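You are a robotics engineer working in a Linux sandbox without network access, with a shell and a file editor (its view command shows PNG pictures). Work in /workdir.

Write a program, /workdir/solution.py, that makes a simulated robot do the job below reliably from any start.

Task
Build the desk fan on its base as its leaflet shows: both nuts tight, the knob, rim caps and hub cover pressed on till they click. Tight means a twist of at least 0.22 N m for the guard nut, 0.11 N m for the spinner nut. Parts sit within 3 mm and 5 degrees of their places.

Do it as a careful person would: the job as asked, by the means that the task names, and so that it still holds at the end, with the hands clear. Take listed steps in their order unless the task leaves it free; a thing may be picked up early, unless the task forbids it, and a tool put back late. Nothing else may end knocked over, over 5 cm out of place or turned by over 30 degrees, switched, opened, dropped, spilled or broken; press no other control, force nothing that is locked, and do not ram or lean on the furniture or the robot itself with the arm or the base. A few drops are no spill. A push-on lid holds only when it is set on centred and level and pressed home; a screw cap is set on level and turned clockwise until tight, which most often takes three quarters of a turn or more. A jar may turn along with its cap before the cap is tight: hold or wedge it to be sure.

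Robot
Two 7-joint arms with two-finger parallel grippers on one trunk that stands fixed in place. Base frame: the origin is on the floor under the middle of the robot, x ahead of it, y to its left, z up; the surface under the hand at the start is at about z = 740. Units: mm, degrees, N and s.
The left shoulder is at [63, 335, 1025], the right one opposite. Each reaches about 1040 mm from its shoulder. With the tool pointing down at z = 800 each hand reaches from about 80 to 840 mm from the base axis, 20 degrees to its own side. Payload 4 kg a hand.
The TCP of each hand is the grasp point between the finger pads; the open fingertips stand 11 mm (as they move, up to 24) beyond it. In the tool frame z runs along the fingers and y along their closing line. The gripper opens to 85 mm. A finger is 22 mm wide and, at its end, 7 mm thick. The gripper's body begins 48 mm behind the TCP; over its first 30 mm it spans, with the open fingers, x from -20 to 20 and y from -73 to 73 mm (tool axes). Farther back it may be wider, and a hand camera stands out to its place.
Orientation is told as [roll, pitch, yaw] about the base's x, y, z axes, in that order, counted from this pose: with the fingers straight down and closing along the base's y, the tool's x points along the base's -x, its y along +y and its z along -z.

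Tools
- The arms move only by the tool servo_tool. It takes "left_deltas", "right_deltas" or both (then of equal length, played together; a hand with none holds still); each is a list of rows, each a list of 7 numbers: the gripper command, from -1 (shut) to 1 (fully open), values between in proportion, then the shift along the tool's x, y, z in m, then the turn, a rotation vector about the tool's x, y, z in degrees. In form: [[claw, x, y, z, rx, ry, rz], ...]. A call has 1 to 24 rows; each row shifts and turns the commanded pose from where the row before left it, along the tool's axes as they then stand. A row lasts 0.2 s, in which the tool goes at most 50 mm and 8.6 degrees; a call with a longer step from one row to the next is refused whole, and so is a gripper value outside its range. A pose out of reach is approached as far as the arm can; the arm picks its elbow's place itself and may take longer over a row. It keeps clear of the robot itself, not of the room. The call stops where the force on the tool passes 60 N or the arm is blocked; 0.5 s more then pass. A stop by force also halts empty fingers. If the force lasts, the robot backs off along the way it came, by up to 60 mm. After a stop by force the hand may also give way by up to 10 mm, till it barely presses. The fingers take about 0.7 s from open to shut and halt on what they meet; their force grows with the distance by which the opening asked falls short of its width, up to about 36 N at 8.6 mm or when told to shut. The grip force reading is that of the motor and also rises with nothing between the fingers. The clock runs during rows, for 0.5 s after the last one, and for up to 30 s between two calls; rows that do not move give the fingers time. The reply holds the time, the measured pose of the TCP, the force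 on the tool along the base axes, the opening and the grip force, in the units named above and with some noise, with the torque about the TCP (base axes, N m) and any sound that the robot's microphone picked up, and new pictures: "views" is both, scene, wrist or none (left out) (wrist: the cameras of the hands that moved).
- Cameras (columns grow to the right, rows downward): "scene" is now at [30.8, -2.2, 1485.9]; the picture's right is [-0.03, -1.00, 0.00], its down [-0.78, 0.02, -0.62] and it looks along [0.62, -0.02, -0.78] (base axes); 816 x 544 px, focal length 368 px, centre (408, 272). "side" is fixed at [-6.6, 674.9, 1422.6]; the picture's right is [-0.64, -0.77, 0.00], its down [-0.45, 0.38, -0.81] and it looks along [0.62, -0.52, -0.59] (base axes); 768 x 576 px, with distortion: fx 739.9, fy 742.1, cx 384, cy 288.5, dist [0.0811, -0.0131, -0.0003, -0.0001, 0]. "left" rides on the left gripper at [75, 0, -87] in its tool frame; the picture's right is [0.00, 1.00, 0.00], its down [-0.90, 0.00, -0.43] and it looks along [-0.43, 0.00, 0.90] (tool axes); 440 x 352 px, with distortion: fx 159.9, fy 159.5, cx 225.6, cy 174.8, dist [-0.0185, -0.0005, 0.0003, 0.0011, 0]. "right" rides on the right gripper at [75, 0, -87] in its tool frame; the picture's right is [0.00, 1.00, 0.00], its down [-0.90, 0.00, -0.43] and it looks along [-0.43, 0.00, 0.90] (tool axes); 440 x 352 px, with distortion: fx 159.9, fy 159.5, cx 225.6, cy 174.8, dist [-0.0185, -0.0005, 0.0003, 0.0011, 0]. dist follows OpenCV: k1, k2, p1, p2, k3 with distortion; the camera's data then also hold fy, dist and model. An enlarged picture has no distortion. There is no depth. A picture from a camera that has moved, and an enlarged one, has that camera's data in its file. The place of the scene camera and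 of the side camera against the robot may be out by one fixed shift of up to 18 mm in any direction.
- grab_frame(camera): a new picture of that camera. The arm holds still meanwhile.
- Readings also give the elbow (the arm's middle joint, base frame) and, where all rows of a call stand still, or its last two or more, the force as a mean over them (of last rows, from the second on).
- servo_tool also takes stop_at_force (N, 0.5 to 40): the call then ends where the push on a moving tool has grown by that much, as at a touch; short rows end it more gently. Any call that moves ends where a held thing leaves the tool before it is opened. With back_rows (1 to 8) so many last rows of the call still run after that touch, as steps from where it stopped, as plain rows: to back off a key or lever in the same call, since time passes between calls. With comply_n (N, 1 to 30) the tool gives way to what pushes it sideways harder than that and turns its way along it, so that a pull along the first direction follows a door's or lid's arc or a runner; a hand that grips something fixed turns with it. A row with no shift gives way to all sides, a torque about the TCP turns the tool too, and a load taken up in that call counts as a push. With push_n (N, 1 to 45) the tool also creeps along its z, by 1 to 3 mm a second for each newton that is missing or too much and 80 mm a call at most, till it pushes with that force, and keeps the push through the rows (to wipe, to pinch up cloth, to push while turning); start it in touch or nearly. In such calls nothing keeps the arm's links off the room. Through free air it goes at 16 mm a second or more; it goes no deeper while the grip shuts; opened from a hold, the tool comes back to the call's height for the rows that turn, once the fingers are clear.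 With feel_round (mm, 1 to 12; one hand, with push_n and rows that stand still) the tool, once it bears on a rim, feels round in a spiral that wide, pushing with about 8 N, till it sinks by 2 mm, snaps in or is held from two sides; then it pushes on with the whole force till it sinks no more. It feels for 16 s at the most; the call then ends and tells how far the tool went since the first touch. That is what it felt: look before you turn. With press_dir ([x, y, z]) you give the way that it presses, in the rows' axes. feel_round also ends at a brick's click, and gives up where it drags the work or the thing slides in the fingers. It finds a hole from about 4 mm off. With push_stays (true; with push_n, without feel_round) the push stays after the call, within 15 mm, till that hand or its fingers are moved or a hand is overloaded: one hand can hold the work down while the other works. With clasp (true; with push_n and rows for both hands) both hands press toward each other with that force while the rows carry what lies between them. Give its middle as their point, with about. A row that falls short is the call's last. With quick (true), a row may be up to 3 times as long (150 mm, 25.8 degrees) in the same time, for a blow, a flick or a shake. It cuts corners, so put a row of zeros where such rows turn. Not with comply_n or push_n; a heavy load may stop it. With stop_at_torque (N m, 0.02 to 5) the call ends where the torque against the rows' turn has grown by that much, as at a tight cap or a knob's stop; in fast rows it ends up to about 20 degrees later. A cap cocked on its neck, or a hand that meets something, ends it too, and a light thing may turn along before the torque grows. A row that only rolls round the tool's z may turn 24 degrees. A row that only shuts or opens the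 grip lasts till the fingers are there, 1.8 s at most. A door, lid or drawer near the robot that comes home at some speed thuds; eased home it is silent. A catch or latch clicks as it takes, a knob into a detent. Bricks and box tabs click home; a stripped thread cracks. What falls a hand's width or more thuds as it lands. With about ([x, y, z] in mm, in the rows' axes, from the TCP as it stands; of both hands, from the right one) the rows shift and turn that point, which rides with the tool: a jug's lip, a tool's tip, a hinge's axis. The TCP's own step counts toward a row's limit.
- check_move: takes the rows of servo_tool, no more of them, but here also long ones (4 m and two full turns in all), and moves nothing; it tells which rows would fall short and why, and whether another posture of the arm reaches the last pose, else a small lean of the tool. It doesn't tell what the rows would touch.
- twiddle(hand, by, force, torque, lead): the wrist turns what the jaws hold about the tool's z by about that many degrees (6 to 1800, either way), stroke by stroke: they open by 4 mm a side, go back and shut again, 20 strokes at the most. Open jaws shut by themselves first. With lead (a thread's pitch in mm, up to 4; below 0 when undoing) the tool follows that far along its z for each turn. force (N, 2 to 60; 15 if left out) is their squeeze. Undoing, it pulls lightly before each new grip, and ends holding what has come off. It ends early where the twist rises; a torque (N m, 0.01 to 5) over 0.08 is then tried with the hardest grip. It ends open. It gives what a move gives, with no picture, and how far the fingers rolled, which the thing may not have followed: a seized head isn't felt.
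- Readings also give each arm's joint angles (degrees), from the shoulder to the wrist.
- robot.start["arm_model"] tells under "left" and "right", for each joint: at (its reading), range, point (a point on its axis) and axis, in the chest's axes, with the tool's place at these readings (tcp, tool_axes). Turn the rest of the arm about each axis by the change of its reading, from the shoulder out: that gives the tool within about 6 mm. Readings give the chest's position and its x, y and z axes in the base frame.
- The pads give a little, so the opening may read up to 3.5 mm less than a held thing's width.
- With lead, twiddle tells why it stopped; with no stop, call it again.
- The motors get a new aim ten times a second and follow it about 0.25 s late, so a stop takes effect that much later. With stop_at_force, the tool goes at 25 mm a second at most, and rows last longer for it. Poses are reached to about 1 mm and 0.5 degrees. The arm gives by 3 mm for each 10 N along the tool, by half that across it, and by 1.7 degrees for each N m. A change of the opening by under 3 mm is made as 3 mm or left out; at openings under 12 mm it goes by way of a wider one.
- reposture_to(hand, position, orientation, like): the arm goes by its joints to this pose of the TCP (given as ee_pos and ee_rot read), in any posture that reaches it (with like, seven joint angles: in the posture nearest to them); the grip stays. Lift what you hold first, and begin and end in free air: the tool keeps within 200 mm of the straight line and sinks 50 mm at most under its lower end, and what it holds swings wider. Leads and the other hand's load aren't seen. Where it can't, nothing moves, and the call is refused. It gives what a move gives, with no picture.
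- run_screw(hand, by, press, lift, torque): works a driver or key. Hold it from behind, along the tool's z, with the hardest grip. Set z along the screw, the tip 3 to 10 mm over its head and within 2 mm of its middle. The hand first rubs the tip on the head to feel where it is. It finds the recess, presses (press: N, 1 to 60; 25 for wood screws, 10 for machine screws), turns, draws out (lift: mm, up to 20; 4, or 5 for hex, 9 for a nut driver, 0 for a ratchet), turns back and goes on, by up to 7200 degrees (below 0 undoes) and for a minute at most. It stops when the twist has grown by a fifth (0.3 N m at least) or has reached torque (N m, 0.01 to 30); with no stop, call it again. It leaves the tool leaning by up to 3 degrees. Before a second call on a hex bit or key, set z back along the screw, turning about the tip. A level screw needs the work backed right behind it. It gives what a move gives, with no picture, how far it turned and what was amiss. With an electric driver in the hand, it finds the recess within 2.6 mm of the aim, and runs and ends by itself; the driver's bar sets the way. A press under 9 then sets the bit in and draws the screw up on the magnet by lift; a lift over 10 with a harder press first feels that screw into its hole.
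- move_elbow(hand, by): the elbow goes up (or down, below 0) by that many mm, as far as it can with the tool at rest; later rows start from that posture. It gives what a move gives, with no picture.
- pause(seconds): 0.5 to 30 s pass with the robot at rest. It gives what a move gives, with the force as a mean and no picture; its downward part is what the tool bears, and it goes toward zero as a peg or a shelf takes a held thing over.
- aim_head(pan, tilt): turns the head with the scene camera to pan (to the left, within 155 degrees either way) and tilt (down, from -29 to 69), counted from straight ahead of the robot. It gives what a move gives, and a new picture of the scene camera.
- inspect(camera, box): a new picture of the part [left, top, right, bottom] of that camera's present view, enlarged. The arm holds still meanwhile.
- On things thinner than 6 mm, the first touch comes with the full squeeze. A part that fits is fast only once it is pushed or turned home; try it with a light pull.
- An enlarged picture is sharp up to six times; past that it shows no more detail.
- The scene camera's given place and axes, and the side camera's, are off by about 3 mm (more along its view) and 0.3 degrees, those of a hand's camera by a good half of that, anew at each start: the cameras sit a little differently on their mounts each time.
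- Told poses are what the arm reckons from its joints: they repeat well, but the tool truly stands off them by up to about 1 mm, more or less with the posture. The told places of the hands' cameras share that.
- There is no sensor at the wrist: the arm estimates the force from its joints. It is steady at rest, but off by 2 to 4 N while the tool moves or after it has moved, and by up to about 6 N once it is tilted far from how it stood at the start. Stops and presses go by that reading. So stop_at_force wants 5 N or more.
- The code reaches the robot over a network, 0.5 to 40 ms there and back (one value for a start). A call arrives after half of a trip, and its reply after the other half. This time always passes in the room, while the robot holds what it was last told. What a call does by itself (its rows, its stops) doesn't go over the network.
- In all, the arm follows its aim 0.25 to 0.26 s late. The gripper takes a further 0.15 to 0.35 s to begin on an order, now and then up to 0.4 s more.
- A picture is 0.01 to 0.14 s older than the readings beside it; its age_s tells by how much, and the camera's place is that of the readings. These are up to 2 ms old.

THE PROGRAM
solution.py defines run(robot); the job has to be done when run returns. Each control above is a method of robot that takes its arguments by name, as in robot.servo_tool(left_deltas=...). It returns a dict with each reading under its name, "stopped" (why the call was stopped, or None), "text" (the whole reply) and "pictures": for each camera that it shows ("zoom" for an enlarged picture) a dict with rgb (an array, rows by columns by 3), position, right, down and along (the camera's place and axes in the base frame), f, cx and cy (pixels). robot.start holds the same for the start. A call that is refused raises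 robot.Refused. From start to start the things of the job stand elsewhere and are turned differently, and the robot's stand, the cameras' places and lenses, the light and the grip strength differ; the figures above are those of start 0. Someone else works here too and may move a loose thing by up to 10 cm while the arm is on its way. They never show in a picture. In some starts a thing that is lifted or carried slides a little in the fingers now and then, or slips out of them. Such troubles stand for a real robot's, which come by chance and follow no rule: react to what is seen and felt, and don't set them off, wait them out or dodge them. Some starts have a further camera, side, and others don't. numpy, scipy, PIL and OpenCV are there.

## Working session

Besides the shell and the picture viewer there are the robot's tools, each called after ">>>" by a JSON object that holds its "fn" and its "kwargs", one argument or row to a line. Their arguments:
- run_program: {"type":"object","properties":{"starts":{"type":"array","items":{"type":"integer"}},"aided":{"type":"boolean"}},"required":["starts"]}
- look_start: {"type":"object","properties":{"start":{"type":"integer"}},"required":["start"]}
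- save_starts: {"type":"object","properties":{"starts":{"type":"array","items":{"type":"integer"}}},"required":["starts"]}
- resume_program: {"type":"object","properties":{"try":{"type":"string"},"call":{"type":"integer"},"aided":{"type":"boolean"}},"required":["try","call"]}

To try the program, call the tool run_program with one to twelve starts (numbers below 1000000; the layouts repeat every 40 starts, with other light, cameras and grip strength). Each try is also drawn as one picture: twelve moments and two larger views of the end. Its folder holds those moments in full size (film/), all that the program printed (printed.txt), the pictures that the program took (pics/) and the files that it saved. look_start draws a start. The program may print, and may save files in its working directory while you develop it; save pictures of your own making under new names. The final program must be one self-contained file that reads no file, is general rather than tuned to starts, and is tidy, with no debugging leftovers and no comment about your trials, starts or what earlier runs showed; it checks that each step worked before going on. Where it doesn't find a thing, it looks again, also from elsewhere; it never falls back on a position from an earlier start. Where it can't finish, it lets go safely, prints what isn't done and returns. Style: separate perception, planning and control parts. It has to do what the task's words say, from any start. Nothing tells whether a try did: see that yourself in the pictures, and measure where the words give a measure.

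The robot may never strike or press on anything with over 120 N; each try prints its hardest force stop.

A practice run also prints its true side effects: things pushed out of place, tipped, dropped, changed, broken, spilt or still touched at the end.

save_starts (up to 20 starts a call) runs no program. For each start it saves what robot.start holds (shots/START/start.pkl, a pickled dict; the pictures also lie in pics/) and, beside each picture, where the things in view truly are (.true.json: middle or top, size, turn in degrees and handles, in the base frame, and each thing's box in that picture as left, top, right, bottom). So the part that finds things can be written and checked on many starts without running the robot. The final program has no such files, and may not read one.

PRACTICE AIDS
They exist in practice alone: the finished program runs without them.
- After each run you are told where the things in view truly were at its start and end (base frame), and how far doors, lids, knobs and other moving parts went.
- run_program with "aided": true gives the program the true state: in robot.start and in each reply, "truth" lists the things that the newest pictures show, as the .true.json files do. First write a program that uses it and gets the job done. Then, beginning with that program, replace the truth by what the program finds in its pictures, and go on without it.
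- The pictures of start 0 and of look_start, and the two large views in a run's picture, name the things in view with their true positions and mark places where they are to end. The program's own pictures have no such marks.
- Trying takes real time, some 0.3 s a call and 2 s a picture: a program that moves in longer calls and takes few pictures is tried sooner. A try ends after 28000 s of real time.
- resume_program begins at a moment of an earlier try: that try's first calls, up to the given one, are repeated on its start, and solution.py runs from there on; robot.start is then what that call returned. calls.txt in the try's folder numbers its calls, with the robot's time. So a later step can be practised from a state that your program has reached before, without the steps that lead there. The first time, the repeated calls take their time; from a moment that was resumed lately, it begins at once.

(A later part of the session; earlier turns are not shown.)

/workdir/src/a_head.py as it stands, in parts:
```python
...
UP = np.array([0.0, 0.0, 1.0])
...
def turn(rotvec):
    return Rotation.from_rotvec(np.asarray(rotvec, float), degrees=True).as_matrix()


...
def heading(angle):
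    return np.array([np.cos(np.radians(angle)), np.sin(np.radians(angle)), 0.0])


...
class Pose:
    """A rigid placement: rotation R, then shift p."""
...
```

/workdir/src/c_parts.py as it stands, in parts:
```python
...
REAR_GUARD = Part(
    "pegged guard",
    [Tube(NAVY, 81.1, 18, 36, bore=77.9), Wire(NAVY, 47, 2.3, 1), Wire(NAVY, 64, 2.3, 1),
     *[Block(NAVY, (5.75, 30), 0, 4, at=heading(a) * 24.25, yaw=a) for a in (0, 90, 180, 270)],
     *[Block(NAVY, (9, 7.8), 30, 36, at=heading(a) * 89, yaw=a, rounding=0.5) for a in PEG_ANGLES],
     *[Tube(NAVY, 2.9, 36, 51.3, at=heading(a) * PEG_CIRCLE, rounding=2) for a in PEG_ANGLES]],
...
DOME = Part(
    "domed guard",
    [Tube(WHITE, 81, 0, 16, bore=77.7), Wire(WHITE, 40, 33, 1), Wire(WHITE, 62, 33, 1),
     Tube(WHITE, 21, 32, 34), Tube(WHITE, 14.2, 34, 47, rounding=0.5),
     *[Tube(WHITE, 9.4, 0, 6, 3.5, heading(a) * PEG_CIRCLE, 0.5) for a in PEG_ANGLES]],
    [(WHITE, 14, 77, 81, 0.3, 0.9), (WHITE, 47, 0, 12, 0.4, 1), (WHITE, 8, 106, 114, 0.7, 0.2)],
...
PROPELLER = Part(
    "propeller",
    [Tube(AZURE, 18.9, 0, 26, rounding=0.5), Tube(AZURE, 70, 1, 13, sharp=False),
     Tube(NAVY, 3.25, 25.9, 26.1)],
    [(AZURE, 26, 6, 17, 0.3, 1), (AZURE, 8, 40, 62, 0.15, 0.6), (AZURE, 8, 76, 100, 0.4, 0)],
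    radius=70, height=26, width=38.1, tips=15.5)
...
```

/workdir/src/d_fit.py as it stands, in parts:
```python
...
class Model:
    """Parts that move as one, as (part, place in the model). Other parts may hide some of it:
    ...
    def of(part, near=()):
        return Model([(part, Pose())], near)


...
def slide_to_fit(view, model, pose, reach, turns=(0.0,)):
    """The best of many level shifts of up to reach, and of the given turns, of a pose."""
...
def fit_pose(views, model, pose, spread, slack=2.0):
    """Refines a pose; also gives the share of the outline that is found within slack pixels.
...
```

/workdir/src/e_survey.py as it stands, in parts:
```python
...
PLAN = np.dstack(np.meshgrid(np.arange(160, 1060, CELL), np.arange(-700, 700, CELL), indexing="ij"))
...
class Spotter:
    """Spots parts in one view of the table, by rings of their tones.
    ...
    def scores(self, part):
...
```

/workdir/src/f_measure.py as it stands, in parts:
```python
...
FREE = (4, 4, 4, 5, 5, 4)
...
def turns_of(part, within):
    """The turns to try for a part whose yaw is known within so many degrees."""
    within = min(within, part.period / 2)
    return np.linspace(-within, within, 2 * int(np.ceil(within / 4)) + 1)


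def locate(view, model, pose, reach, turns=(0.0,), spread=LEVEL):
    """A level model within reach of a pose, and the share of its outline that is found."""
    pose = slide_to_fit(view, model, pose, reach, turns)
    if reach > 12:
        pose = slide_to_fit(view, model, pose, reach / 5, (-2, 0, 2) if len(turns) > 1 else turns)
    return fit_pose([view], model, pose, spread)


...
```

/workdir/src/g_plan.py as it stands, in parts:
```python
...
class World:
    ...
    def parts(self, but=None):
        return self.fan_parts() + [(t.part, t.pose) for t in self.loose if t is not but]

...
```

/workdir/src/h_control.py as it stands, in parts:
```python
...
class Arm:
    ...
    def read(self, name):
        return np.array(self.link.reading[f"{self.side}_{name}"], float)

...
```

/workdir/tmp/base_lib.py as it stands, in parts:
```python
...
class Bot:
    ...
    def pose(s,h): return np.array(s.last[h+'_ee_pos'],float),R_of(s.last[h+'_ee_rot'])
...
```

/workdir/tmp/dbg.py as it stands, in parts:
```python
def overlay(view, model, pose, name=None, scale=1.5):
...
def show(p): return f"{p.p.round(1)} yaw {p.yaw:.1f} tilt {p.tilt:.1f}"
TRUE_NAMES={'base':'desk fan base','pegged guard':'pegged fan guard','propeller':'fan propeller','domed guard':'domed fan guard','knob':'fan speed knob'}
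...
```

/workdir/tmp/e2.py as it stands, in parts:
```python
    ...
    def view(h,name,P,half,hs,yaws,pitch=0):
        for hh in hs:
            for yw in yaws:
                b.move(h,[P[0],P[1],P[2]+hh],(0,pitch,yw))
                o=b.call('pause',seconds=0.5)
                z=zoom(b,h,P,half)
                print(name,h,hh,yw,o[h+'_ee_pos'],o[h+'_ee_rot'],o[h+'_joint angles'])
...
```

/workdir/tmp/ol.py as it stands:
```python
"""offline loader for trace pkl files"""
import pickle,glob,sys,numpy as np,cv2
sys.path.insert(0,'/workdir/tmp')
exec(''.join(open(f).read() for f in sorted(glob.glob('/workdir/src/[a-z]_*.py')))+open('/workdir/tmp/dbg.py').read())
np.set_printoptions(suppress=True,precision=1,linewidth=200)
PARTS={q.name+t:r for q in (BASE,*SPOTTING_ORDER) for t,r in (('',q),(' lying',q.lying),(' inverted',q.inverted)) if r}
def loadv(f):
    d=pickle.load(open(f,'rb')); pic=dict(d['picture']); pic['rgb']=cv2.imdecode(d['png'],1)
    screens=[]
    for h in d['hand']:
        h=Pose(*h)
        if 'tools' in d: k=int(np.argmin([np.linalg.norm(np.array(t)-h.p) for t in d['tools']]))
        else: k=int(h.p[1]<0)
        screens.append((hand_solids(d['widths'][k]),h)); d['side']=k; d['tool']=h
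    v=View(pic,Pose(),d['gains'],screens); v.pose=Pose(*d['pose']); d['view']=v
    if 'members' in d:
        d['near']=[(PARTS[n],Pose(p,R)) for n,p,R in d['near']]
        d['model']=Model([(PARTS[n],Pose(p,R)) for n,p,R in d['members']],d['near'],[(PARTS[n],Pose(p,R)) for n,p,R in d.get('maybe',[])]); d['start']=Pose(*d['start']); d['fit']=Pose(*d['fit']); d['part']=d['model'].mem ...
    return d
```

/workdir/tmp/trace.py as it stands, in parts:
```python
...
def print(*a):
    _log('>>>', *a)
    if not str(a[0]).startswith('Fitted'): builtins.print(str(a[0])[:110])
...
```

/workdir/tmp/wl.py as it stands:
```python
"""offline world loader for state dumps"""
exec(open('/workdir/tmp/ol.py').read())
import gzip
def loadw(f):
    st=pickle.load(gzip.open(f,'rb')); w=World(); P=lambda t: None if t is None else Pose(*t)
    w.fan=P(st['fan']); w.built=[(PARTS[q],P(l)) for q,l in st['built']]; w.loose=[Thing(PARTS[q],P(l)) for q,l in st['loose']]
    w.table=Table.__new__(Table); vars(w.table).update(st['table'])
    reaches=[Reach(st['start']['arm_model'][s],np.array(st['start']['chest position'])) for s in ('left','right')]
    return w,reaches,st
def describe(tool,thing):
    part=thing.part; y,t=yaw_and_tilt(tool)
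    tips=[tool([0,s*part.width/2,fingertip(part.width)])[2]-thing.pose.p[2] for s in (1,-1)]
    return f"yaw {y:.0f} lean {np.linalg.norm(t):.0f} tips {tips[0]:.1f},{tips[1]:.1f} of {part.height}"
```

```bash
cd /workdir && for s in 0 12 15; do echo == $s; sed -n '/DROPPED/,$p' runs/054_start$s/trace.txt | grep -v "STATE\|move repeated\|right_elbow\|free_hands" | cut -c1-200 | head -32; done; cat tmp/dbg.py
```

```text
== 0
[ 186.1 #117] DROPPED propeller at [510.  24. 985.]
[ 186.1 #117]    MOVE FAILED right [509.7  23.9 985. ] [-0.2  0.   0.1] [39. 38.  2. 62. -1. 79.  0.] w 0.0
[ 186.1 #117] >>> Trouble the right arm was stopped: emulated
[ 193.0 #123] >>> drop 1 propeller: rel [-13.  47. 138.] tilt 15
[ 209.8 #133] survey
[ 210.8 #136]    o029_locate_base [508.4  23.  740.1] yaw -172.0 tilt 0.0 s 0.85 moved [-1.  -1.5  0. ] err [-2.3  0.7  0.1] yaw -0.0 cpu 0.2
[ 210.8 #136]    loose []
[ 210.8 #136]    true  [('fan prope', [529.0, -20.0, 878.0], 15)]
[ 215.0 #138]    o030_locate_base [510.5  23.5 740.1] yaw -171.6 tilt 0.0 s 0.85 moved [2.2 0.5 0. ] err [-0.2  1.2  0.1] yaw 0.4 cpu 0.2
[ 215.0 #138]    o031_locate_turned_base [510.5  23.5 740.1] yaw -171.6 tilt 0.0 s 0.93 moved [-0.  0.  0.] err [-0.2  1.2  0.1] yaw 0.4 cpu 3.6
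[ 219.8 #140]    o032_locate_base [510.3  23.2 740.1] yaw -171.6 tilt 0.0 s 0.86 moved [-0.2 -0.3  0. ] err [-0.4  0.9  0.1] yaw 0.4 cpu 0.2
[ 219.8 #140]    o033_locate_seated_propeller [510.6  23.  860.1] yaw -171.6 tilt 0.0 s 0.00 moved [ 0.3 -0.3 -0.9] err [-14.6  35.9  18.1] TRUETILT 15 cpu 0.0
[ 219.8 #140] search 
[ 221.5 #143]    o034_locate_loose_propeller [ 548. -101.  744.] yaw -0.0 tilt 0.0 s 0.10 moved [ 6. -9. -0.] err [ 22.8 -88.1 -98. ] TRUETILT 15 cpu 0.0
[ 221.5 #144]    o035_locate_loose_propeller [518.6 -37.1 840.8] yaw -2.1 tilt 0.0 s 0.42 moved [-19.4   4.9   0. ] err [ -6.7 -24.1  -1.2] TRUETILT 15 cpu 0.0
[ 221.5 #144]    look_for None
[ 225.5 #147]    o036_locate_loose_propeller [414.1 -69.3 740. ] yaw -0.0 tilt 0.0 s 0.52 moved [-17.9   0.7   0. ] err [-111.1  -56.4 -102. ] TRUETILT 15 cpu 0.0
[ 225.5 #147]    look_for ('propeller', array([414.1, -69.3, 740. ]))
[ 229.0 #148] take right propeller 
[ 232.2 #150]    o037_locate_loose_propeller [412.5 -41.6 740. ] yaw -0.0 tilt 0.0 s 0.21 moved [-1.6 27.8  0. ] err [-112.7  -28.6 -102. ] TRUETILT 15 cpu 0.0
[ 232.2 #150] >>> Trouble the propeller is not where it was
[ 237.0 #153] survey
[ 238.0 #156]    o038_locate_base [508.4  23.  740.1] yaw -172.0 tilt 0.0 s 0.85 moved [-2.  -0.2  0. ] err [-2.3  0.7  0.1] yaw -0.0 cpu 0.2
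[ 238.0 #156]    loose []
[ 238.0 #156]    true  [('fan prope', [529.0, -20.0, 878.0], 15)]
[ 243.3 #159]    o039_locate_base [510.5  23.4 740.1] yaw -171.6 tilt 0.0 s 0.85 moved [2.2 0.4 0. ] err [-0.2  1.1  0.1] yaw 0.4 cpu 0.2
[ 243.3 #159]    o040_locate_turned_base [510.5  23.4 740.1] yaw -171.6 tilt 0.0 s 0.94 moved [0. 0. 0.] err [-0.2  1.1  0.1] yaw 0.4 cpu 4.0
[ 248.6 #161]    o041_locate_base [510.5  23.4 740.1] yaw -171.6 tilt 0.0 s 0.86 moved [-0.1  0.   0. ] err [-0.2  1.1  0.1] yaw 0.4 cpu 0.2
[ 248.6 #161]    o042_locate_seated_propeller [510.3  23.2 861.2] yaw -171.6 tilt 0.0 s 0.00 moved [-0.2 -0.2  0.2] err [-14.9  36.1  19.2] TRUETILT 15 cpu 0.0
[ 248.6 #161] search 
[ 249.8 #164]    o043_locate_loose_propeller [ 548.7 -100.3  744. ] yaw 0.1 tilt 0.0 s 0.10 moved [ 6.7 -8.3  0. ] err [ 23.4 -87.3 -98. ] TRUETILT 15 cpu 0.0
[ 249.8 #165]    o044_locate_loose_propeller [518.7 -37.6 840.8] yaw 0.6 tilt 0.0 s 0.36 moved [-17.3   2.4  -0. ] err [ -6.5 -24.7  -1.2] TRUETILT 15 cpu 0.0
== 12
[ 114.8 #71] DROPPED pegged guard at [457.   1. 985.]
[ 114.8 #71]    MOVE FAILED left [456.6   1.  985.1] [ 0.8  0.1 -0. ] [ 26.  33. -24.  75.  14.  74. -50.] w 0.0
[ 114.8 #71] >>> Trouble the left arm was stopped: emulated
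[ 120.3 #76] >>> drop 1 pegged guard: rel [ 66. 146.  33.] tilt 7
[ 136.2 #86] survey
[ 137.2 #89]    o013_locate_base [487.7  50.4 740. ] yaw 179.1 tilt 0.0 s 0.72 moved [1.1 0.7 0. ] err [ 0.7  0.9 -0. ] yaw 0.1 cpu 0.1
[ 137.2 #89]    loose []
[ 137.2 #89]    true  [('pegged fa', [419.0, -96.0, 773.0], 7)]
[ 142.0 #92]    o014_locate_base [486.2  50.1 740. ] yaw 179.3 tilt 0.0 s 0.64 moved [-1.5 -0.3 -0. ] err [-0.8  0.6 -0. ] yaw 0.3 cpu 0.1
[ 142.0 #92]    o015_locate_turned_base [486.2  50.1 740. ] yaw 179.3 tilt 0.0 s 0.72 moved [-0.  0. -0.] err [-0.8  0.6 -0. ] yaw 0.3 cpu 1.7
[ 144.8 #94]    o016_locate_base [486.4  50.1 740. ] yaw 179.6 tilt 0.0 s 0.70 moved [ 0.2  0.1 -0. ] err [-0.6  0.7 -0. ] yaw 0.6 cpu 0.1
[ 144.8 #94]    o017_locate_seated_pegged_guard [487.   44.3 836.9] yaw 176.4 tilt 4.3 s 0.06 moved [ 0.7 -5.8 -3.3] err [ 68.  140.3 100.9] TRUETILT 7 yaw 20.4 cpu 0.2
[ 144.8 #94] search 
[ 146.6 #97]    o018_locate_loose_pegged_guard [ 419.4 -100.   740. ] yaw -25.9 tilt 0.0 s 0.63 moved [1.4 0.  0. ] err [ 0.4 -4.   4. ] TRUETILT 7 yaw -1.9 cpu 0.6
[ 146.6 #97]    look_for ('pegged guard', array([ 419.4, -100. ,  740. ]))
[ 150.1 #98] take right pegged guard 
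[ 153.8 #100]    o019_locate_loose_pegged_guard [421.7 -99.9 740. ] yaw -25.3 tilt 0.0 s 0.51 moved [2.3 0.1 0. ] err [ 2.7 -3.9  4. ] TRUETILT 7 yaw -1.3 cpu 0.7
[ 158.6 #102]    o020_locate_loose_pegged_guard [422.2 -99.7 740. ] yaw -22.3 tilt 0.0 s 0.46 moved [0.5 0.2 0. ] err [ 3.2 -3.7  4. ] TRUETILT 7 yaw 1.7 cpu 0.5
[ 158.6 #102] >>> Trouble the pegged guard is not where it was
[ 166.8 #106] survey
[ 167.8 #109]    o021_locate_base [487.7  50.4 740. ] yaw 179.0 tilt 0.0 s 0.75 moved [1.4 0.2 0. ] err [ 0.8  0.9 -0. ] yaw 0.0 cpu 0.1
[ 167.8 #109]    loose []
[ 167.8 #109]    true  [('pegged fa', [419.0, -96.0, 773.0], 7)]
[ 171.8 #111]    o022_locate_base [486.4  50.1 740. ] yaw 179.1 tilt 0.0 s 0.70 moved [-1.3 -0.3 -0. ] err [-0.6  0.6 -0. ] yaw 0.1 cpu 0.1
[ 171.8 #111]    o023_locate_turned_base [486.4  50.1 740. ] yaw 179.2 tilt 0.0 s 0.78 moved [-0.  0. -0.] err [-0.6  0.6 -0. ] yaw 0.2 cpu 1.7
[ 174.6 #113]    o024_locate_base [486.5  49.9 739.9] yaw 178.9 tilt 0.0 s 0.69 moved [ 0.1 -0.2 -0. ] err [-0.5  0.4 -0.1] yaw -0.1 cpu 0.1
[ 174.6 #113]    o025_locate_seated_pegged_guard [486.6  44.3 836.2] yaw 178.4 tilt 7.5 s 0.06 moved [ 0.1 -5.6 -4. ] err [ 67.6 140.3 100.2] TRUETILT 7 yaw 22.4 cpu 0.2
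[ 174.6 #113] search 
[ 175.8 #116]    o026_locate_loose_pegged_guard [ 419.3 -100.1  740. ] yaw -26.0 tilt 0.0 s 0.63 moved [ 1.3 -2.1  0. ] err [ 0.3 -4.1  4. ] TRUETILT 7 yaw -2.0 cpu 0.6
[ 175.8 #116]    look_for ('pegged guard', array([ 419.3, -100.1,  740. ]))
[ 179.5 #117] take right pegged guard 
[ 183.2 #119]    o027_locate_loose_pegged_guard [421.4 -99.8 740. ] yaw -25.2 tilt 0.0 s 0.51 moved [2.1 0.3 0. ] err [ 2.4 -3.8  4. ] TRUETILT 7 yaw -1.2 cpu 0.6
== 15
[ 221.0 #138] DROPPED domed guard at [528.   5. 985.]
[ 221.0 #138]    MOVE FAILED right [527.5   4.6 985. ] [ 0.3  0.1 -0.1] [ 29.  40. -13.  61.   9.  80.  15.] w 0.0
[ 221.0 #138] >>> Trouble the right arm was stopped: emulated
[ 226.7 #143] >>> drop 1 domed guard: rel [  5.  -5. 175.] tilt 0
[ 243.9 #153] survey
[ 244.9 #156]    o035_locate_base [527.7  -0.3 740. ] yaw 4.9 tilt 0.0 s 0.36 moved [ 0.3 -3.7  0. ] err [-0.4 -3.6  0. ] yaw -0.1 cpu 0.3
[ 244.9 #157]    o036_locate_base [535.4 -20.5 740. ] yaw 30.8 tilt 0.0 s 0.23 moved [  8.1 -23.9  -0. ] err [  7.3 -23.8   0. ] yaw 25.8 cpu 0.9
[ 250.0 #159]    o037_locate_base [524.2  10.3 740. ] yaw -0.1 tilt 0.0 s 0.30 moved [-3.2  6.9  0. ] err [-3.9  7.   0. ] yaw -5.1 cpu 0.2
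[ 250.0 #160]    o038_locate_base [505.9  13.3 740. ] yaw -30.1 tilt 0.0 s 0.58 moved [-21.4   9.9   0. ] err [-22.2  10.    0. ] yaw -35.1 cpu 0.8
[ 250.0 #160]    loose []
[ 250.0 #160]    true  [('domed fan', [533.0, -1.0, 915.0], 0)]
[ 252.8 #162]    o039_locate_base [511.   5. 740.] yaw -33.0 tilt 0.0 s 0.44 moved [ 5.1 -8.3 -0. ] err [-17.1   1.7   0. ] yaw -38.0 cpu 0.2
[ 252.8 #163]    o040_locate_base [523.9  28.5 740. ] yaw -26.9 tilt 0.0 s 0.55 moved [18.  15.2  0. ] err [-4.2 25.2  0. ] yaw -31.9 cpu 0.8
[ 252.8 #163]    o041_locate_turned_base [523.7  28.2 740. ] yaw -26.6 tilt 0.0 s 0.61 moved [-0.3 -0.3  0. ] err [-4.4 24.9  0. ] yaw -31.6 cpu 4.0
[ 259.0 #165]    o042_locate_base [524.7  41.3 740. ] yaw -31.6 tilt 0.0 s 0.28 moved [ 1.1 13.1  0. ] err [-3.4 38.   0. ] yaw -36.6 cpu 0.2
[ 259.0 #166]    o043_locate_base [451.2  50.4 740. ] yaw -33.8 tilt 0.0 s 0.52 moved [-72.4  22.2  -0. ] err [-76.9  47.1   0. ] yaw -38.8 cpu 0.8
[ 259.0 #166]    o044_locate_seated_domed_guard [448.8  44.3 875.5] yaw -28.9 tilt 0.5 s 0.30 moved [-2.6 -6.1 -0.7] err [-84.2  45.3 -16.5] yaw -32.9 cpu 0.1
[ 259.0 #166] search 
[ 261.4 #169]    o045_locate_loose_domed_guard [596.   23.8 740. ] yaw -43.4 tilt 0.0 s 0.35 moved [-14.   17.8  -0. ] err [  63.    24.8 -152. ] yaw 42.6 cpu 0.6
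[ 261.4 #170]    o046_locate_loose_domed_guard [605.1   0.8 740. ] yaw -45.2 tilt 0.0 s 0.34 moved [-6.9 -5.2 -0. ] err [  72.1    1.8 -152. ] yaw 40.8 cpu 0.6
[ 261.4 #170]    look_for None
[ 266.8 #173]    o047_locate_loose_domed_guard [ 594.1 -120.   740. ] yaw -37.7 tilt 0.0 s 0.41 moved [2.1 2.  0. ] err [  61.1 -119.  -152. ] yaw -41.7 cpu 0.6
[ 266.8 #174]    o048_locate_loose_domed_guard [ 594. -120.  740.] yaw -37.6 tilt 0.0 s 0.43 moved [2. 2. 0.] err [  61. -119. -152.] yaw -41.6 cpu 0.6
[ 266.8 #174]    look_for None
[ 275.6 #178]    o049_locate_loose_domed_guard [673.6  -9.8 740. ] yaw 26.3 tilt 0.0 s 0.46 moved [ 1.6  2.2 -0. ] err [ 140.6   -8.8 -152. ] yaw 22.3 cpu 0.5
[ 275.6 #179]    o050_locate_loose_domed_guard [622.6 -53.1 740. ] yaw -36.9 tilt 0.0 s 0.38 moved [-7.4 16.9  0. ] err [  89.6  -52.1 -152. ] yaw -40.9 cpu 0.6
[ 275.6 #180]    o051_locate_loose_domed_guard [807.5 145.5 740. ] yaw -28.5 tilt 0.0 s 0.24 moved [-4.5 -8.5 -0. ] err [ 274.5  146.5 -152. ] yaw -32.5 cpu 0.5
[ 275.6 #181]    o052_locate_loose_domed_guard [673.6  -9.8 740. ] yaw 26.3 tilt 0.0 s 0.46 moved [ 3.6  2.2 -0. ] err [ 140.6   -8.8 -152. ] yaw 22.3 cpu 0.6
[ 275.6 #182]    o053_locate_loose_domed_guard [807.5 145.6 740. ] yaw -28.4 tilt 0.0 s 0.23 moved [-4.5 -8.4  0. ] err [ 274.5  146.6 -152. ] yaw -32.4 cpu 0.5
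[ 275.6 #183]    o054_locate_loose_domed_guard [622.5 -53.2 740. ] yaw -36.6 tilt 0.0 s 0.37 moved [-7.5 16.8 -0. ] err [  89.5  -52.2 -152. ] yaw -40.6 cpu 0.6
[ 275.6 #183]    look_for None
[ 284.6 #185]    look_for None


def overlay(view, model, pose, name=None, scale=1.5):
    o=Outline(view,model,pose)
    im=cv2.resize((255*np.clip(view.rgb[:,:,::-1]/255.,0,1)**0.7).astype(np.uint8),None,fx=scale,fy=scale,interpolation=cv2.INTER_CUBIC)
    if len(o.points):
        off,st=o.find(pose,4)
        for u,d,s in zip(view.project(pose(o.points)),off,st):
            cv2.circle(im,tuple(np.round(((u+.5)*scale-.5)*16).astype(int)),14,(0,255,0) if s>0 and abs(d)<2 else (0,0,255),-1,cv2.LINE_AA,4)
    if name: cv2.imwrite(name+'.jpg',im)
    return im
def show(p): return f"{p.p.round(1)} yaw {p.yaw:.1f} tilt {p.tilt:.1f}"
TRUE_NAMES={'base':'desk fan base','pegged guard':'pegged fan guard','propeller':'fan propeller','domed guard':'domed fan guard','knob':'fan speed knob'}
def true_poses(things,part):
    out=[]
    for t in things:
        if t['name']==TRUE_NAMES.get(part.name,part.name):
            p=np.r_[t['centre'][:2],t['foot_top_z'][0]]; yaw=t['yaw']
            if part is BASE: yaw-=90; p=p-31*heading(yaw)
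            if part is PROPELLER: p=p-8*heading(yaw)
            out.append(Pose.level(p,yaw))
    return out
```

```bash
cd /workdir && cat > tmp/a1.py <<'EOF'
exec(open('/workdir/tmp/wl.py').read())
import time
CASES=[('054_start0',123,PROPELLER),('054_start4',89,REAR_GUARD),('054_start12',76,REAR_GUARD),('054_start15',143,DOME)]
def centre(part,pose): return pose(UP*part.height/2)
def locate_askew(view, part, near, pose, lifts=(-14,0,14,28)):
    model=Model.of(part,near)
    sight = (view.pose.p - pose.p) / (view.pose.p - pose.p)[2]
    leans=[(0,0,0)]+[heading(d)*18 for d in range(0,360,60)]
    fits=[]
    for lift,lean in itertools.product(lifts,leans):
        start=slide_to_fit(view,model,Pose(pose.p+sight*lift,turn(lean)@turn(UP*pose.yaw)),24)
        start,_=fit_pose([view],model,start,(10,10,10,10,10,0.02),4)
        fits.append(fit_pose([view],model,start,(4,4,4,5,5,0.02)))
    fits.sort(key=lambda f:-f[1])
    out=[locate(view,model,f[0],5,turns_of(part,45),FREE) for f in fits[:3]]
    return max(out,key=lambda f:f[1]),[round(f[1],2) for f in fits[:6]]
if __name__=='__main__':
  rng=np.random.default_rng(0); ims=[]
  for run,n,part in CASES:
    w,reaches,st=loadw(f'runs/{run}/state_{n}.pkl.gz')
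    for tag in ('head','r0','r110','r-110'):
        d=loadv(f'runs/{run}/d1_{tag}.pkl'); v=d['view']
        t=[t for t in d['truth'] if t['name']==TRUE_NAMES[part.name]][0]
        c=np.array(t['centre'],float)
        for k in range(2):
            start=Pose(c-UP*(part.height/2+8)+rng.uniform(-12,12,3))
            t0=time.process_time()
            (pose,s),ss=locate_askew(v,part,w.parts(),start)
            print(run,tag,show(pose),f's {s:.2f}',ss,'true',t['tilt'],t['yaw'],'cerr',centre(part,pose)-c,f'{time.process_time()-t0:.1f}s')
        ims.append(cv2.resize(overlay(v,Model.of(part,w.parts()),pose,None,1),(440,352)))
  cv2.imwrite('tmp/m.png',np.vstack([np.hstack(ims[i:i+4]) for i in range(0,len(ims),4)]))
EOF
python3 tmp/a1.py
```

```text
054_start0 head [532.  -16.1 852.8] yaw -1.9 tilt 13.8 s 0.79 [0.79, 0.78, 0.78, 0.78, 0.78, 0.76] true 15 -62.0 cerr [  4.2   6.8 -12.6] 0.7s
054_start0 head [531.  -16.1 853.9] yaw -1.9 tilt 13.9 s 0.79 [0.8, 0.79, 0.79, 0.79, 0.78, 0.78] true 15 -62.0 cerr [  3.2   6.8 -11.4] 0.7s
054_start0 r0 [520.9 -15.6 860.5] yaw -1.2 tilt 16.9 s 0.95 [0.95, 0.95, 0.95, 0.95, 0.95, 0.95] true 15 -62.0 cerr [-6.   7.5 -5.1] 0.7s
054_start0 r0 [521.  -15.7 860.6] yaw -1.3 tilt 16.8 s 0.95 [0.95, 0.95, 0.95, 0.95, 0.95, 0.95] true 15 -62.0 cerr [-6.   7.5 -5. ] 0.7s
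054_start0 r110 [526.  -16.1 858.5] yaw 2.6 tilt 14.0 s 0.84 [0.87, 0.86, 0.86, 0.85, 0.85, 0.85] true 15 -62.0 cerr [-2.3  7.  -6.8] 0.7s
054_start0 r110 [526.2 -16.8 859.5] yaw -2.3 tilt 15.7 s 0.86 [0.86, 0.86, 0.86, 0.85, 0.85, 0.85] true 15 -62.0 cerr [-2.2  6.7 -6. ] 0.7s
054_start0 r-110 [522.9 -14.3 861.8] yaw 0.2 tilt 15.4 s 1.00 [1.0, 1.0, 1.0, 1.0, 1.0, 1.0] true 15 -62.0 cerr [-4.6  8.8 -3.6] 0.7s
054_start0 r-110 [522.9 -14.3 861.8] yaw 0.2 tilt 15.4 s 1.00 [1.0, 1.0, 1.0, 1.0, 1.0, 1.0] true 15 -62.0 cerr [-4.6  8.8 -3.6] 0.7s
054_start4 head [613.4  97.1 756.3] yaw 20.3 tilt 13.9 s 0.96 [0.73, 0.73, 0.72, 0.71, 0.39, 0.33] true 14 -69.0 cerr [-2.4 -2.6  1.6] 6.8s
054_start4 head [613.4  97.1 756.3] yaw 20.3 tilt 13.9 s 0.95 [0.73, 0.73, 0.73, 0.48, 0.39, 0.31] true 14 -69.0 cerr [-2.4 -2.6  1.6] 7.1s
054_start4 r0 [616.3  98.3 755.6] yaw 20.3 tilt 13.9 s 0.96 [0.72, 0.71, 0.71, 0.71, 0.71, 0.71] true 14 -69.0 cerr [ 0.6 -1.5  0.8] 5.4s
054_start4 r0 [616.3  98.3 755.6] yaw 20.3 tilt 13.9 s 0.96 [0.72, 0.71, 0.71, 0.71, 0.71, 0.71] true 14 -69.0 cerr [ 0.6 -1.5  0.8] 5.5s
054_start4 r110 [617.2  97.9 755.6] yaw 20.2 tilt 13.8 s 0.97 [0.71, 0.71, 0.71, 0.71, 0.71, 0.7] true 14 -69.0 cerr [ 1.3 -1.7  0.9] 5.5s
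054_start4 r110 [617.2  97.9 755.6] yaw 20.2 tilt 13.8 s 0.97 [0.71, 0.71, 0.71, 0.71, 0.71, 0.71] true 14 -69.0 cerr [ 1.3 -1.7  0.9] 5.2s
054_start4 r-110 [617.2  98.9 755.9] yaw 20.4 tilt 13.4 s 0.97 [0.77, 0.77, 0.77, 0.77, 0.77, 0.77] true 14 -69.0 cerr [ 1.4 -1.   1.2] 6.2s
054_start4 r-110 [617.2  98.9 755.9] yaw 20.3 tilt 13.5 s 0.97 [0.78, 0.77, 0.77, 0.77, 0.77, 0.77] true 14 -69.0 cerr [ 1.4 -1.   1.2] 6.1s
054_start12 head [419.8 -97.  751.3] yaw -23.9 tilt 6.6 s 0.88 [0.67, 0.67, 0.67, 0.67, 0.67, 0.67] true 7 -114.0 cerr [-2.1 -0.2  4.1] 6.5s
054_start12 head [419.8 -97.  751.3] yaw -23.9 tilt 6.6 s 0.88 [0.67, 0.67, 0.67, 0.67, 0.67, 0.67] true 7 -114.0 cerr [-2.1 -0.3  4.1] 6.5s
054_start12 r0 [420.8 -99.  747.4] yaw -23.8 tilt 6.2 s 0.94 [0.69, 0.69, 0.69, 0.69, 0.69, 0.69] true 7 -114.0 cerr [-0.8 -2.1  0.3] 5.5s
054_start12 r0 [420.8 -99.  747.4] yaw -23.8 tilt 6.2 s 0.93 [0.7, 0.69, 0.69, 0.69, 0.69, 0.69] true 7 -114.0 cerr [-0.8 -2.1  0.3] 5.6s
054_start12 r110 [421.5 -98.9 747.6] yaw -23.9 tilt 6.9 s 0.90 [0.64, 0.64, 0.63, 0.63, 0.63, 0.63] true 7 -114.0 cerr [-0.5 -2.   0.4] 5.7s
054_start12 r110 [421.5 -98.9 747.6] yaw -23.9 tilt 6.8 s 0.90 [0.64, 0.64, 0.64, 0.63, 0.63, 0.63] true 7 -114.0 cerr [-0.4 -2.   0.4] 5.7s
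054_start12 r-110 [421.4 -98.3 747.6] yaw -23.9 tilt 6.3 s 0.94 [0.69, 0.69, 0.68, 0.68, 0.68, 0.68] true 7 -114.0 cerr [-0.4 -1.9  0.4] 5.1s
054_start12 r-110 [421.4 -98.3 747.6] yaw -23.9 tilt 6.3 s 0.94 [0.69, 0.69, 0.69, 0.68, 0.68, 0.68] true 7 -114.0 cerr [-0.4 -1.9  0.4] 5.2s
054_start15 head [528.9  -5.  896.4] yaw 4.7 tilt 0.1 s 0.79 [0.73, 0.73, 0.59, 0.37, 0.37, 0.37] true 0 4.0 cerr [-4.1 -4.   4.9] 7.1s
054_start15 head [528.9  -5.  896.4] yaw 4.7 tilt 0.1 s 0.79 [0.73, 0.73, 0.59, 0.43, 0.39, 0.39] true 0 4.0 cerr [-4.1 -4.   4.9] 7.2s
054_start15 r0 [533.5  -1.9 892.8] yaw 4.5 tilt 0.0 s 0.71 [0.63, 0.62, 0.52, 0.46, 0.45, 0.45] true 0 4.0 cerr [ 0.5 -0.9  1.3] 4.6s
054_start15 r0 [533.4  -1.9 892.8] yaw 4.5 tilt 0.1 s 0.71 [0.63, 0.47, 0.47, 0.46, 0.46, 0.44] true 0 4.0 cerr [ 0.5 -0.9  1.3] 4.6s
054_start15 r110 [533.   -1.9 892.8] yaw 4.6 tilt 0.2 s 0.71 [0.64, 0.5, 0.48, 0.47, 0.46, 0.44] true 0 4.0 cerr [-0.1 -0.8  1.3] 4.8s
054_start15 r110 [533.   -1.9 892.8] yaw 4.6 tilt 0.2 s 0.71 [0.64, 0.5, 0.46, 0.46, 0.45, 0.44] true 0 4.0 cerr [-0.1 -0.8  1.3] 4.5s
054_start15 r-110 [533.4  -2.3 892.7] yaw 4.6 tilt 0.1 s 0.74 [0.61, 0.59, 0.55, 0.52, 0.52, 0.5] true 0 4.0 cerr [ 0.4 -1.3  1.2] 4.0s
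054_start15 r-110 [533.4  -2.3 892.7] yaw 4.6 tilt 0.1 s 0.74 [0.66, 0.62, 0.53, 0.51, 0.49, 0.47] true 0 4.0 cerr [ 0.4 -1.3  1.2] 4.3s
```

```bash
cd /workdir && cat > tmp/a2.py <<'EOF'
exec(open('/workdir/tmp/wl.py').read())
import time
CASES=[('054_start0',123,PROPELLER),('054_start4',89,REAR_GUARD),('054_start12',76,REAR_GUARD),('054_start15',143,DOME),('054_start7',140,DOME)]
for run,n,part in CASES:
    w,reaches,st=loadw(f'runs/{run}/state_{n}.pkl.gz')
    for tag in ('over','r0','r110','r-110'):
        d=loadv(f'runs/{run}/d1_{tag}.pkl'); v=d['view']
        t=[t for t in d['truth'] if t['name']==TRUE_NAMES[part.name]][0]
        c=np.array(t['centre'],float); t0=time.process_time(); res=[]
        sp=Spotter(v,w.table)
        for z in range(744,920,12):
            sp.relief=np.full(PLAN.shape[:2],float(z)); sp.cuts={}
            sc=sp.scores(part); cell=np.unravel_index(sc.argmax(),sc.shape)
            res.append((round(float(sc[cell]),2),z,np.r_[PLAN[cell],z+part.height/2]-c))
        res.sort(key=lambda r:-r[0])
        print(run,tag,part.name,f'{time.process_time()-t0:.1f}s',*[f'{s} {z} {e.round().tolist()} |' for s,z,e in res[:4]])
EOF
python3 tmp/a2.py
```

```text
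054_start0 over propeller 1.2s 0.93 828 [23.0, -2.0, -37.0] | 0.92 816 [35.0, -2.0, -49.0] | 0.92 840 [13.0, -2.0, -25.0] | 0.91 804 [45.0, -2.0, -61.0] |
054_start0 r0 propeller 1.1s 0.99 864 [-5.0, 10.0, -1.0] | 0.98 852 [-9.0, 6.0, -13.0] | 0.92 840 [-13.0, 4.0, -25.0] | 0.92 876 [-1.0, 12.0, 11.0] |
054_start0 r110 propeller 1.1s 0.96 852 [-1.0, 4.0, -13.0] | 0.94 864 [-5.0, 8.0, -1.0] | 0.93 840 [1.0, 2.0, -25.0] | 0.85 876 [-7.0, 10.0, 11.0] |
054_start0 r-110 propeller 1.1s 1.0 840 [-7.0, 16.0, -25.0] | 1.0 852 [-7.0, 12.0, -13.0] | 0.97 828 [-11.0, 14.0, -37.0] | 0.92 864 [-7.0, 6.0, -1.0] |
054_start4 over pegged guard 1.5s 0.39 744 [-3.0, -7.0, -10.0] | 0.38 756 [-15.0, -11.0, 2.0] | 0.36 768 [-25.0, -13.0, 14.0] | 0.29 780 [-37.0, -15.0, 26.0] |
054_start4 r0 pegged guard 1.5s 0.55 756 [-3.0, -3.0, 2.0] | 0.52 768 [-1.0, -5.0, 14.0] | 0.22 744 [-11.0, -3.0, -10.0] | 0.12 780 [1.0, -11.0, 26.0] |
054_start4 r110 pegged guard 1.5s 0.54 756 [-3.0, -5.0, 2.0] | 0.41 768 [-5.0, -1.0, 14.0] | 0.23 744 [-1.0, -3.0, -10.0] | 0.11 780 [-9.0, 3.0, 26.0] |
054_start4 r-110 pegged guard 1.5s 0.52 744 [1.0, -1.0, -10.0] | 0.48 756 [-3.0, -3.0, 2.0] | 0.29 768 [-9.0, -7.0, 14.0] | 0.09 780 [-13.0, -11.0, 26.0] |
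054_start12 over pegged guard 1.5s 0.08 780 [-17.0, 4.0, 33.0] | 0.07 768 [-11.0, 2.0, 21.0] | 0.04 792 [-23.0, 4.0, 45.0] | 0.01 756 [-5.0, 0.0, 9.0] |
054_start12 r0 pegged guard 1.4s 0.86 744 [-1.0, -2.0, -3.0] | 0.55 756 [3.0, -2.0, 9.0] | 0.13 768 [11.0, 2.0, 21.0] | 0.01 780 [19.0, 6.0, 33.0] |
054_start12 r110 pegged guard 1.6s 0.75 756 [1.0, -2.0, 9.0] | 0.61 744 [1.0, -2.0, -3.0] | 0.16 768 [-1.0, 6.0, 21.0] | 0.01 780 [-3.0, 10.0, 33.0] |
054_start12 r-110 pegged guard 1.4s 0.9 744 [1.0, -2.0, -3.0] | 0.61 756 [1.0, -2.0, 9.0] | 0.18 768 [7.0, -10.0, 21.0] | 0.03 780 [9.0, -16.0, 33.0] |
054_start15 over domed guard 1.4s 1.2 888 [5.0, -5.0, -4.0] | 1.2 900 [-5.0, -3.0, 8.0] | 1.2 912 [-15.0, -3.0, 20.0] | 0.96 876 [13.0, -5.0, -16.0] |
054_start15 r0 domed guard 1.4s 0.99 744 [-59.0, -43.0, -148.0] | 0.97 864 [-17.0, -13.0, -28.0] | 0.83 900 [3.0, 1.0, 8.0] | 0.72 888 [-3.0, 1.0, -4.0] |
054_start15 r110 domed guard 1.4s 1.0 864 [17.0, -13.0, -28.0] | 0.97 744 [59.0, -43.0, -148.0] | 0.65 888 [-1.0, -5.0, -4.0] | 0.62 900 [-1.0, 1.0, 8.0] |
054_start15 r-110 domed guard 1.5s 1.03 864 [-5.0, 17.0, -28.0] | 0.91 744 [-19.0, 67.0, -148.0] | 0.8 888 [-5.0, -1.0, -4.0] | 0.6 876 [-9.0, 11.0, -16.0] |
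054_start7 over domed guard 1.5s 0.81 912 [118.0, -136.0, 168.0] | 0.8 900 [132.0, -144.0, 156.0] | 0.76 888 [144.0, -150.0, 144.0] | 0.71 876 [158.0, -160.0, 132.0] |
054_start7 r0 domed guard 1.5s 0.68 780 [0.0, 0.0, 36.0] | 0.27 768 [0.0, 0.0, 24.0] | 0.13 792 [6.0, 4.0, 48.0] | 0.1 756 [0.0, 2.0, 12.0] |
054_start7 r110 domed guard 1.5s 0.53 780 [-2.0, 0.0, 36.0] | 0.18 768 [-2.0, 0.0, 24.0] | 0.13 792 [-6.0, 6.0, 48.0] | 0.03 756 [0.0, -10.0, 12.0] |
054_start7 r-110 domed guard 1.5s 0.64 780 [0.0, -2.0, 36.0] | 0.39 768 [-2.0, 0.0, 24.0] | 0.2 792 [-2.0, -8.0, 48.0] | 0.17 756 [6.0, 2.0, 12.0] |
```

```bash
cd /workdir && for p in pegged_guard domed_guard propeller; do echo $p; grep -h "locate_loose_$p" runs/051_start*/trace.txt runs/046_start*/trace.txt runs/045_start*/trace.txt | sed 's/.* s \([0-9.]*\) moved.*/\1/' | sort -n | tr '\n' ' '; echo; echo seated;  grep -h "locate_seated_$p" runs/051_start*/trace.txt runs/046_start*/trace.txt runs/045_start*/trace.txt | sed 's/.* s \([0-9.]*\) moved.*/\1/' | sort -n | tr '\n' ' '; echo; done; sed -n '/DROPPED/,$p' runs/054_start4/trace.txt | grep "locate_loose" | cut -c1-200 | head -12
```

```text
pegged_guard
0.28 0.29 0.32 0.93 0.94 0.94 0.94 0.94 0.94 0.94 0.95 0.95 0.95 0.95 0.96 0.96 0.96 0.96 0.96 0.96 0.96 0.96 0.96 0.96 0.96 0.96 0.96 0.96 0.96 0.97 0.97 0.97 0.97 0.97 0.97 0.97 0.97 0.97 0.97 0.97 0.98 0.98 0.98 0.98 0.98 0.98 0.98 0.98 0.98 0.98 0.98 0.99 0.99 0.99 0.99 0.99 0.99 0.99 0.99 0.99 0.99 0.99 0.99 0.99 0.99 0.99 0.99 0.99 0.99 0.99 0.99 0.99 0.99 0.99 0.99 0.99 1.00 1.00 
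seated
0.01 0.02 0.02 0.93 0.94 0.94 0.95 0.95 0.95 0.96 0.96 0.96 0.96 0.96 0.96 0.96 0.96 0.96 0.96 0.96 0.96 0.96 0.96 0.97 0.97 0.97 0.97 0.97 0.97 0.97 0.97 0.97 0.97 0.97 0.97 0.97 0.98 0.98 0.98 
domed_guard
0.38 0.81 0.81 0.82 0.82 0.82 0.82 0.82 0.82 0.82 0.82 0.82 0.82 0.82 0.82 0.82 0.82 0.83 0.83 0.83 0.83 0.83 0.83 0.83 0.83 0.83 0.83 0.83 0.83 0.84 0.84 0.84 0.84 0.84 0.84 0.84 0.84 0.85 0.86 0.86 0.86 0.87 0.87 0.87 0.87 0.87 0.87 0.87 0.87 0.87 0.88 0.88 0.88 0.88 0.88 0.88 0.88 0.88 0.88 0.88 0.88 0.88 0.88 0.88 0.88 0.88 0.88 0.88 0.88 0.88 0.88 0.88 0.89 0.89 
seated
0.26 0.73 0.73 0.74 0.76 0.76 0.76 0.76 0.76 0.76 0.76 0.76 0.77 0.77 0.77 0.77 0.77 0.78 0.78 0.78 0.78 0.78 0.78 0.79 0.79 0.79 0.79 0.79 0.79 0.80 0.80 0.80 0.80 0.80 0.80 0.80 0.81 
propeller
0.88 0.89 0.90 0.92 0.93 0.93 0.94 0.95 0.97 0.99 0.99 1.00 1.00 1.00 1.00 1.00 1.00 1.00 1.00 1.00 1.00 1.00 1.00 1.00 1.00 1.00 1.00 1.00 1.00 1.00 1.00 1.00 1.00 1.00 1.00 1.00 1.00 1.00 1.00 1.00 1.00 1.00 1.00 1.00 1.00 1.00 1.00 1.00 1.00 1.00 1.00 1.00 1.00 1.00 1.00 1.00 1.00 1.00 1.00 1.00 1.00 1.00 1.00 1.00 1.00 1.00 1.00 1.00 1.00 1.00 1.00 1.00 1.00 1.00 1.00 1.00 1.00 1.00 1.00 1.00 1.00 1.00 
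seated
0.61 0.62 0.63 0.66 0.87 0.88 0.89 0.89 0.91 0.91 0.91 0.91 0.91 0.91 0.91 0.91 0.91 0.92 0.92 0.92 0.92 0.92 0.92 0.92 0.93 0.93 0.93 0.93 0.93 0.93 0.93 0.95 0.95 0.95 0.95 0.95 0.97 0.97 
[ 166.9 #108]    o022_locate_loose_pegged_guard [614.8  97.1 740. ] yaw 20.5 tilt 0.0 s 0.35 moved [-3.2  1.1  0. ] err [-6.2 -5.9  8. ] TRUETILT 14 yaw -0.5 cpu 0.6
[ 181.3 #121]    o028_locate_loose_pegged_guard [619.8 102.8 740. ] yaw 19.2 tilt 0.0 s 0.41 moved [ 3.8 -3.2  0. ] err [-1.2 -0.2  8. ] TRUETILT 14 yaw -1.8 cpu 0.6
[ 181.3 #122]    o029_locate_loose_pegged_guard [619.9 102.9 740. ] yaw 19.3 tilt 0.0 s 0.40 moved [ 1.9 -3.1  0. ] err [-1.1 -0.1  8. ] TRUETILT 14 yaw -1.7 cpu 0.6
[ 186.4 #125]    o030_locate_loose_pegged_guard [621.5  96.3 740. ] yaw 23.6 tilt 0.0 s 0.44 moved [-0.5 -1.7 -0. ] err [ 0.5 -6.7  8. ] TRUETILT 14 yaw 2.6 cpu 0.6
[ 186.4 #126]    o031_locate_loose_pegged_guard [621.5  96.3 740. ] yaw 23.7 tilt 0.0 s 0.44 moved [-0.5 -1.7 -0. ] err [ 0.5 -6.7  8. ] TRUETILT 14 yaw 2.7 cpu 0.6
[ 194.8 #130]    o032_locate_loose_pegged_guard [619.8 102.2 740. ] yaw 18.7 tilt 0.0 s 0.34 moved [-0.2 -3.8  0. ] err [-1.2 -0.8  8. ] TRUETILT 14 yaw -2.3 cpu 0.7
[ 194.8 #131]    o033_locate_loose_pegged_guard [622.2 102.4 740. ] yaw 20.8 tilt 0.0 s 0.33 moved [ 0.2 -3.6  0. ] err [ 1.2 -0.6  8. ] TRUETILT 14 yaw -0.2 cpu 0.7
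[ 218.6 #146]    o034_locate_loose_pegged_guard [609.7 112.1 740. ] yaw 19.4 tilt 0.0 s 0.33 moved [-8.3  2.1  0. ] err [-11.3   9.1   8. ] TRUETILT 14 yaw -1.6 cpu 0.6
[ 218.6 #147]    o035_locate_loose_pegged_guard [609.8 112.  740. ] yaw 18.9 tilt 0.0 s 0.33 moved [-8.2  2.   0. ] err [-11.2   9.    8. ] TRUETILT 14 yaw -2.1 cpu 0.6
[ 239.1 #164]    o041_locate_loose_pegged_guard [619.9 102.9 740. ] yaw 19.2 tilt 0.0 s 0.40 moved [ 1.9 -3.1  0. ] err [-1.1 -0.1  8. ] TRUETILT 14 yaw -1.8 cpu 0.6
[ 239.1 #165]    o042_locate_loose_pegged_guard [619.8 102.8 740. ] yaw 19.2 tilt 0.0 s 0.42 moved [ 1.8 -3.2  0. ] err [-1.2 -0.2  8. ] TRUETILT 14 yaw -1.8 cpu 0.6
[ 244.2 #168]    o043_locate_loose_pegged_guard [621.4  96.3 740. ] yaw 23.6 tilt 0.0 s 0.44 moved [-0.6 -1.7 -0. ] err [ 0.4 -6.7  8. ] TRUETILT 14 yaw 2.6 cpu 0.6
```

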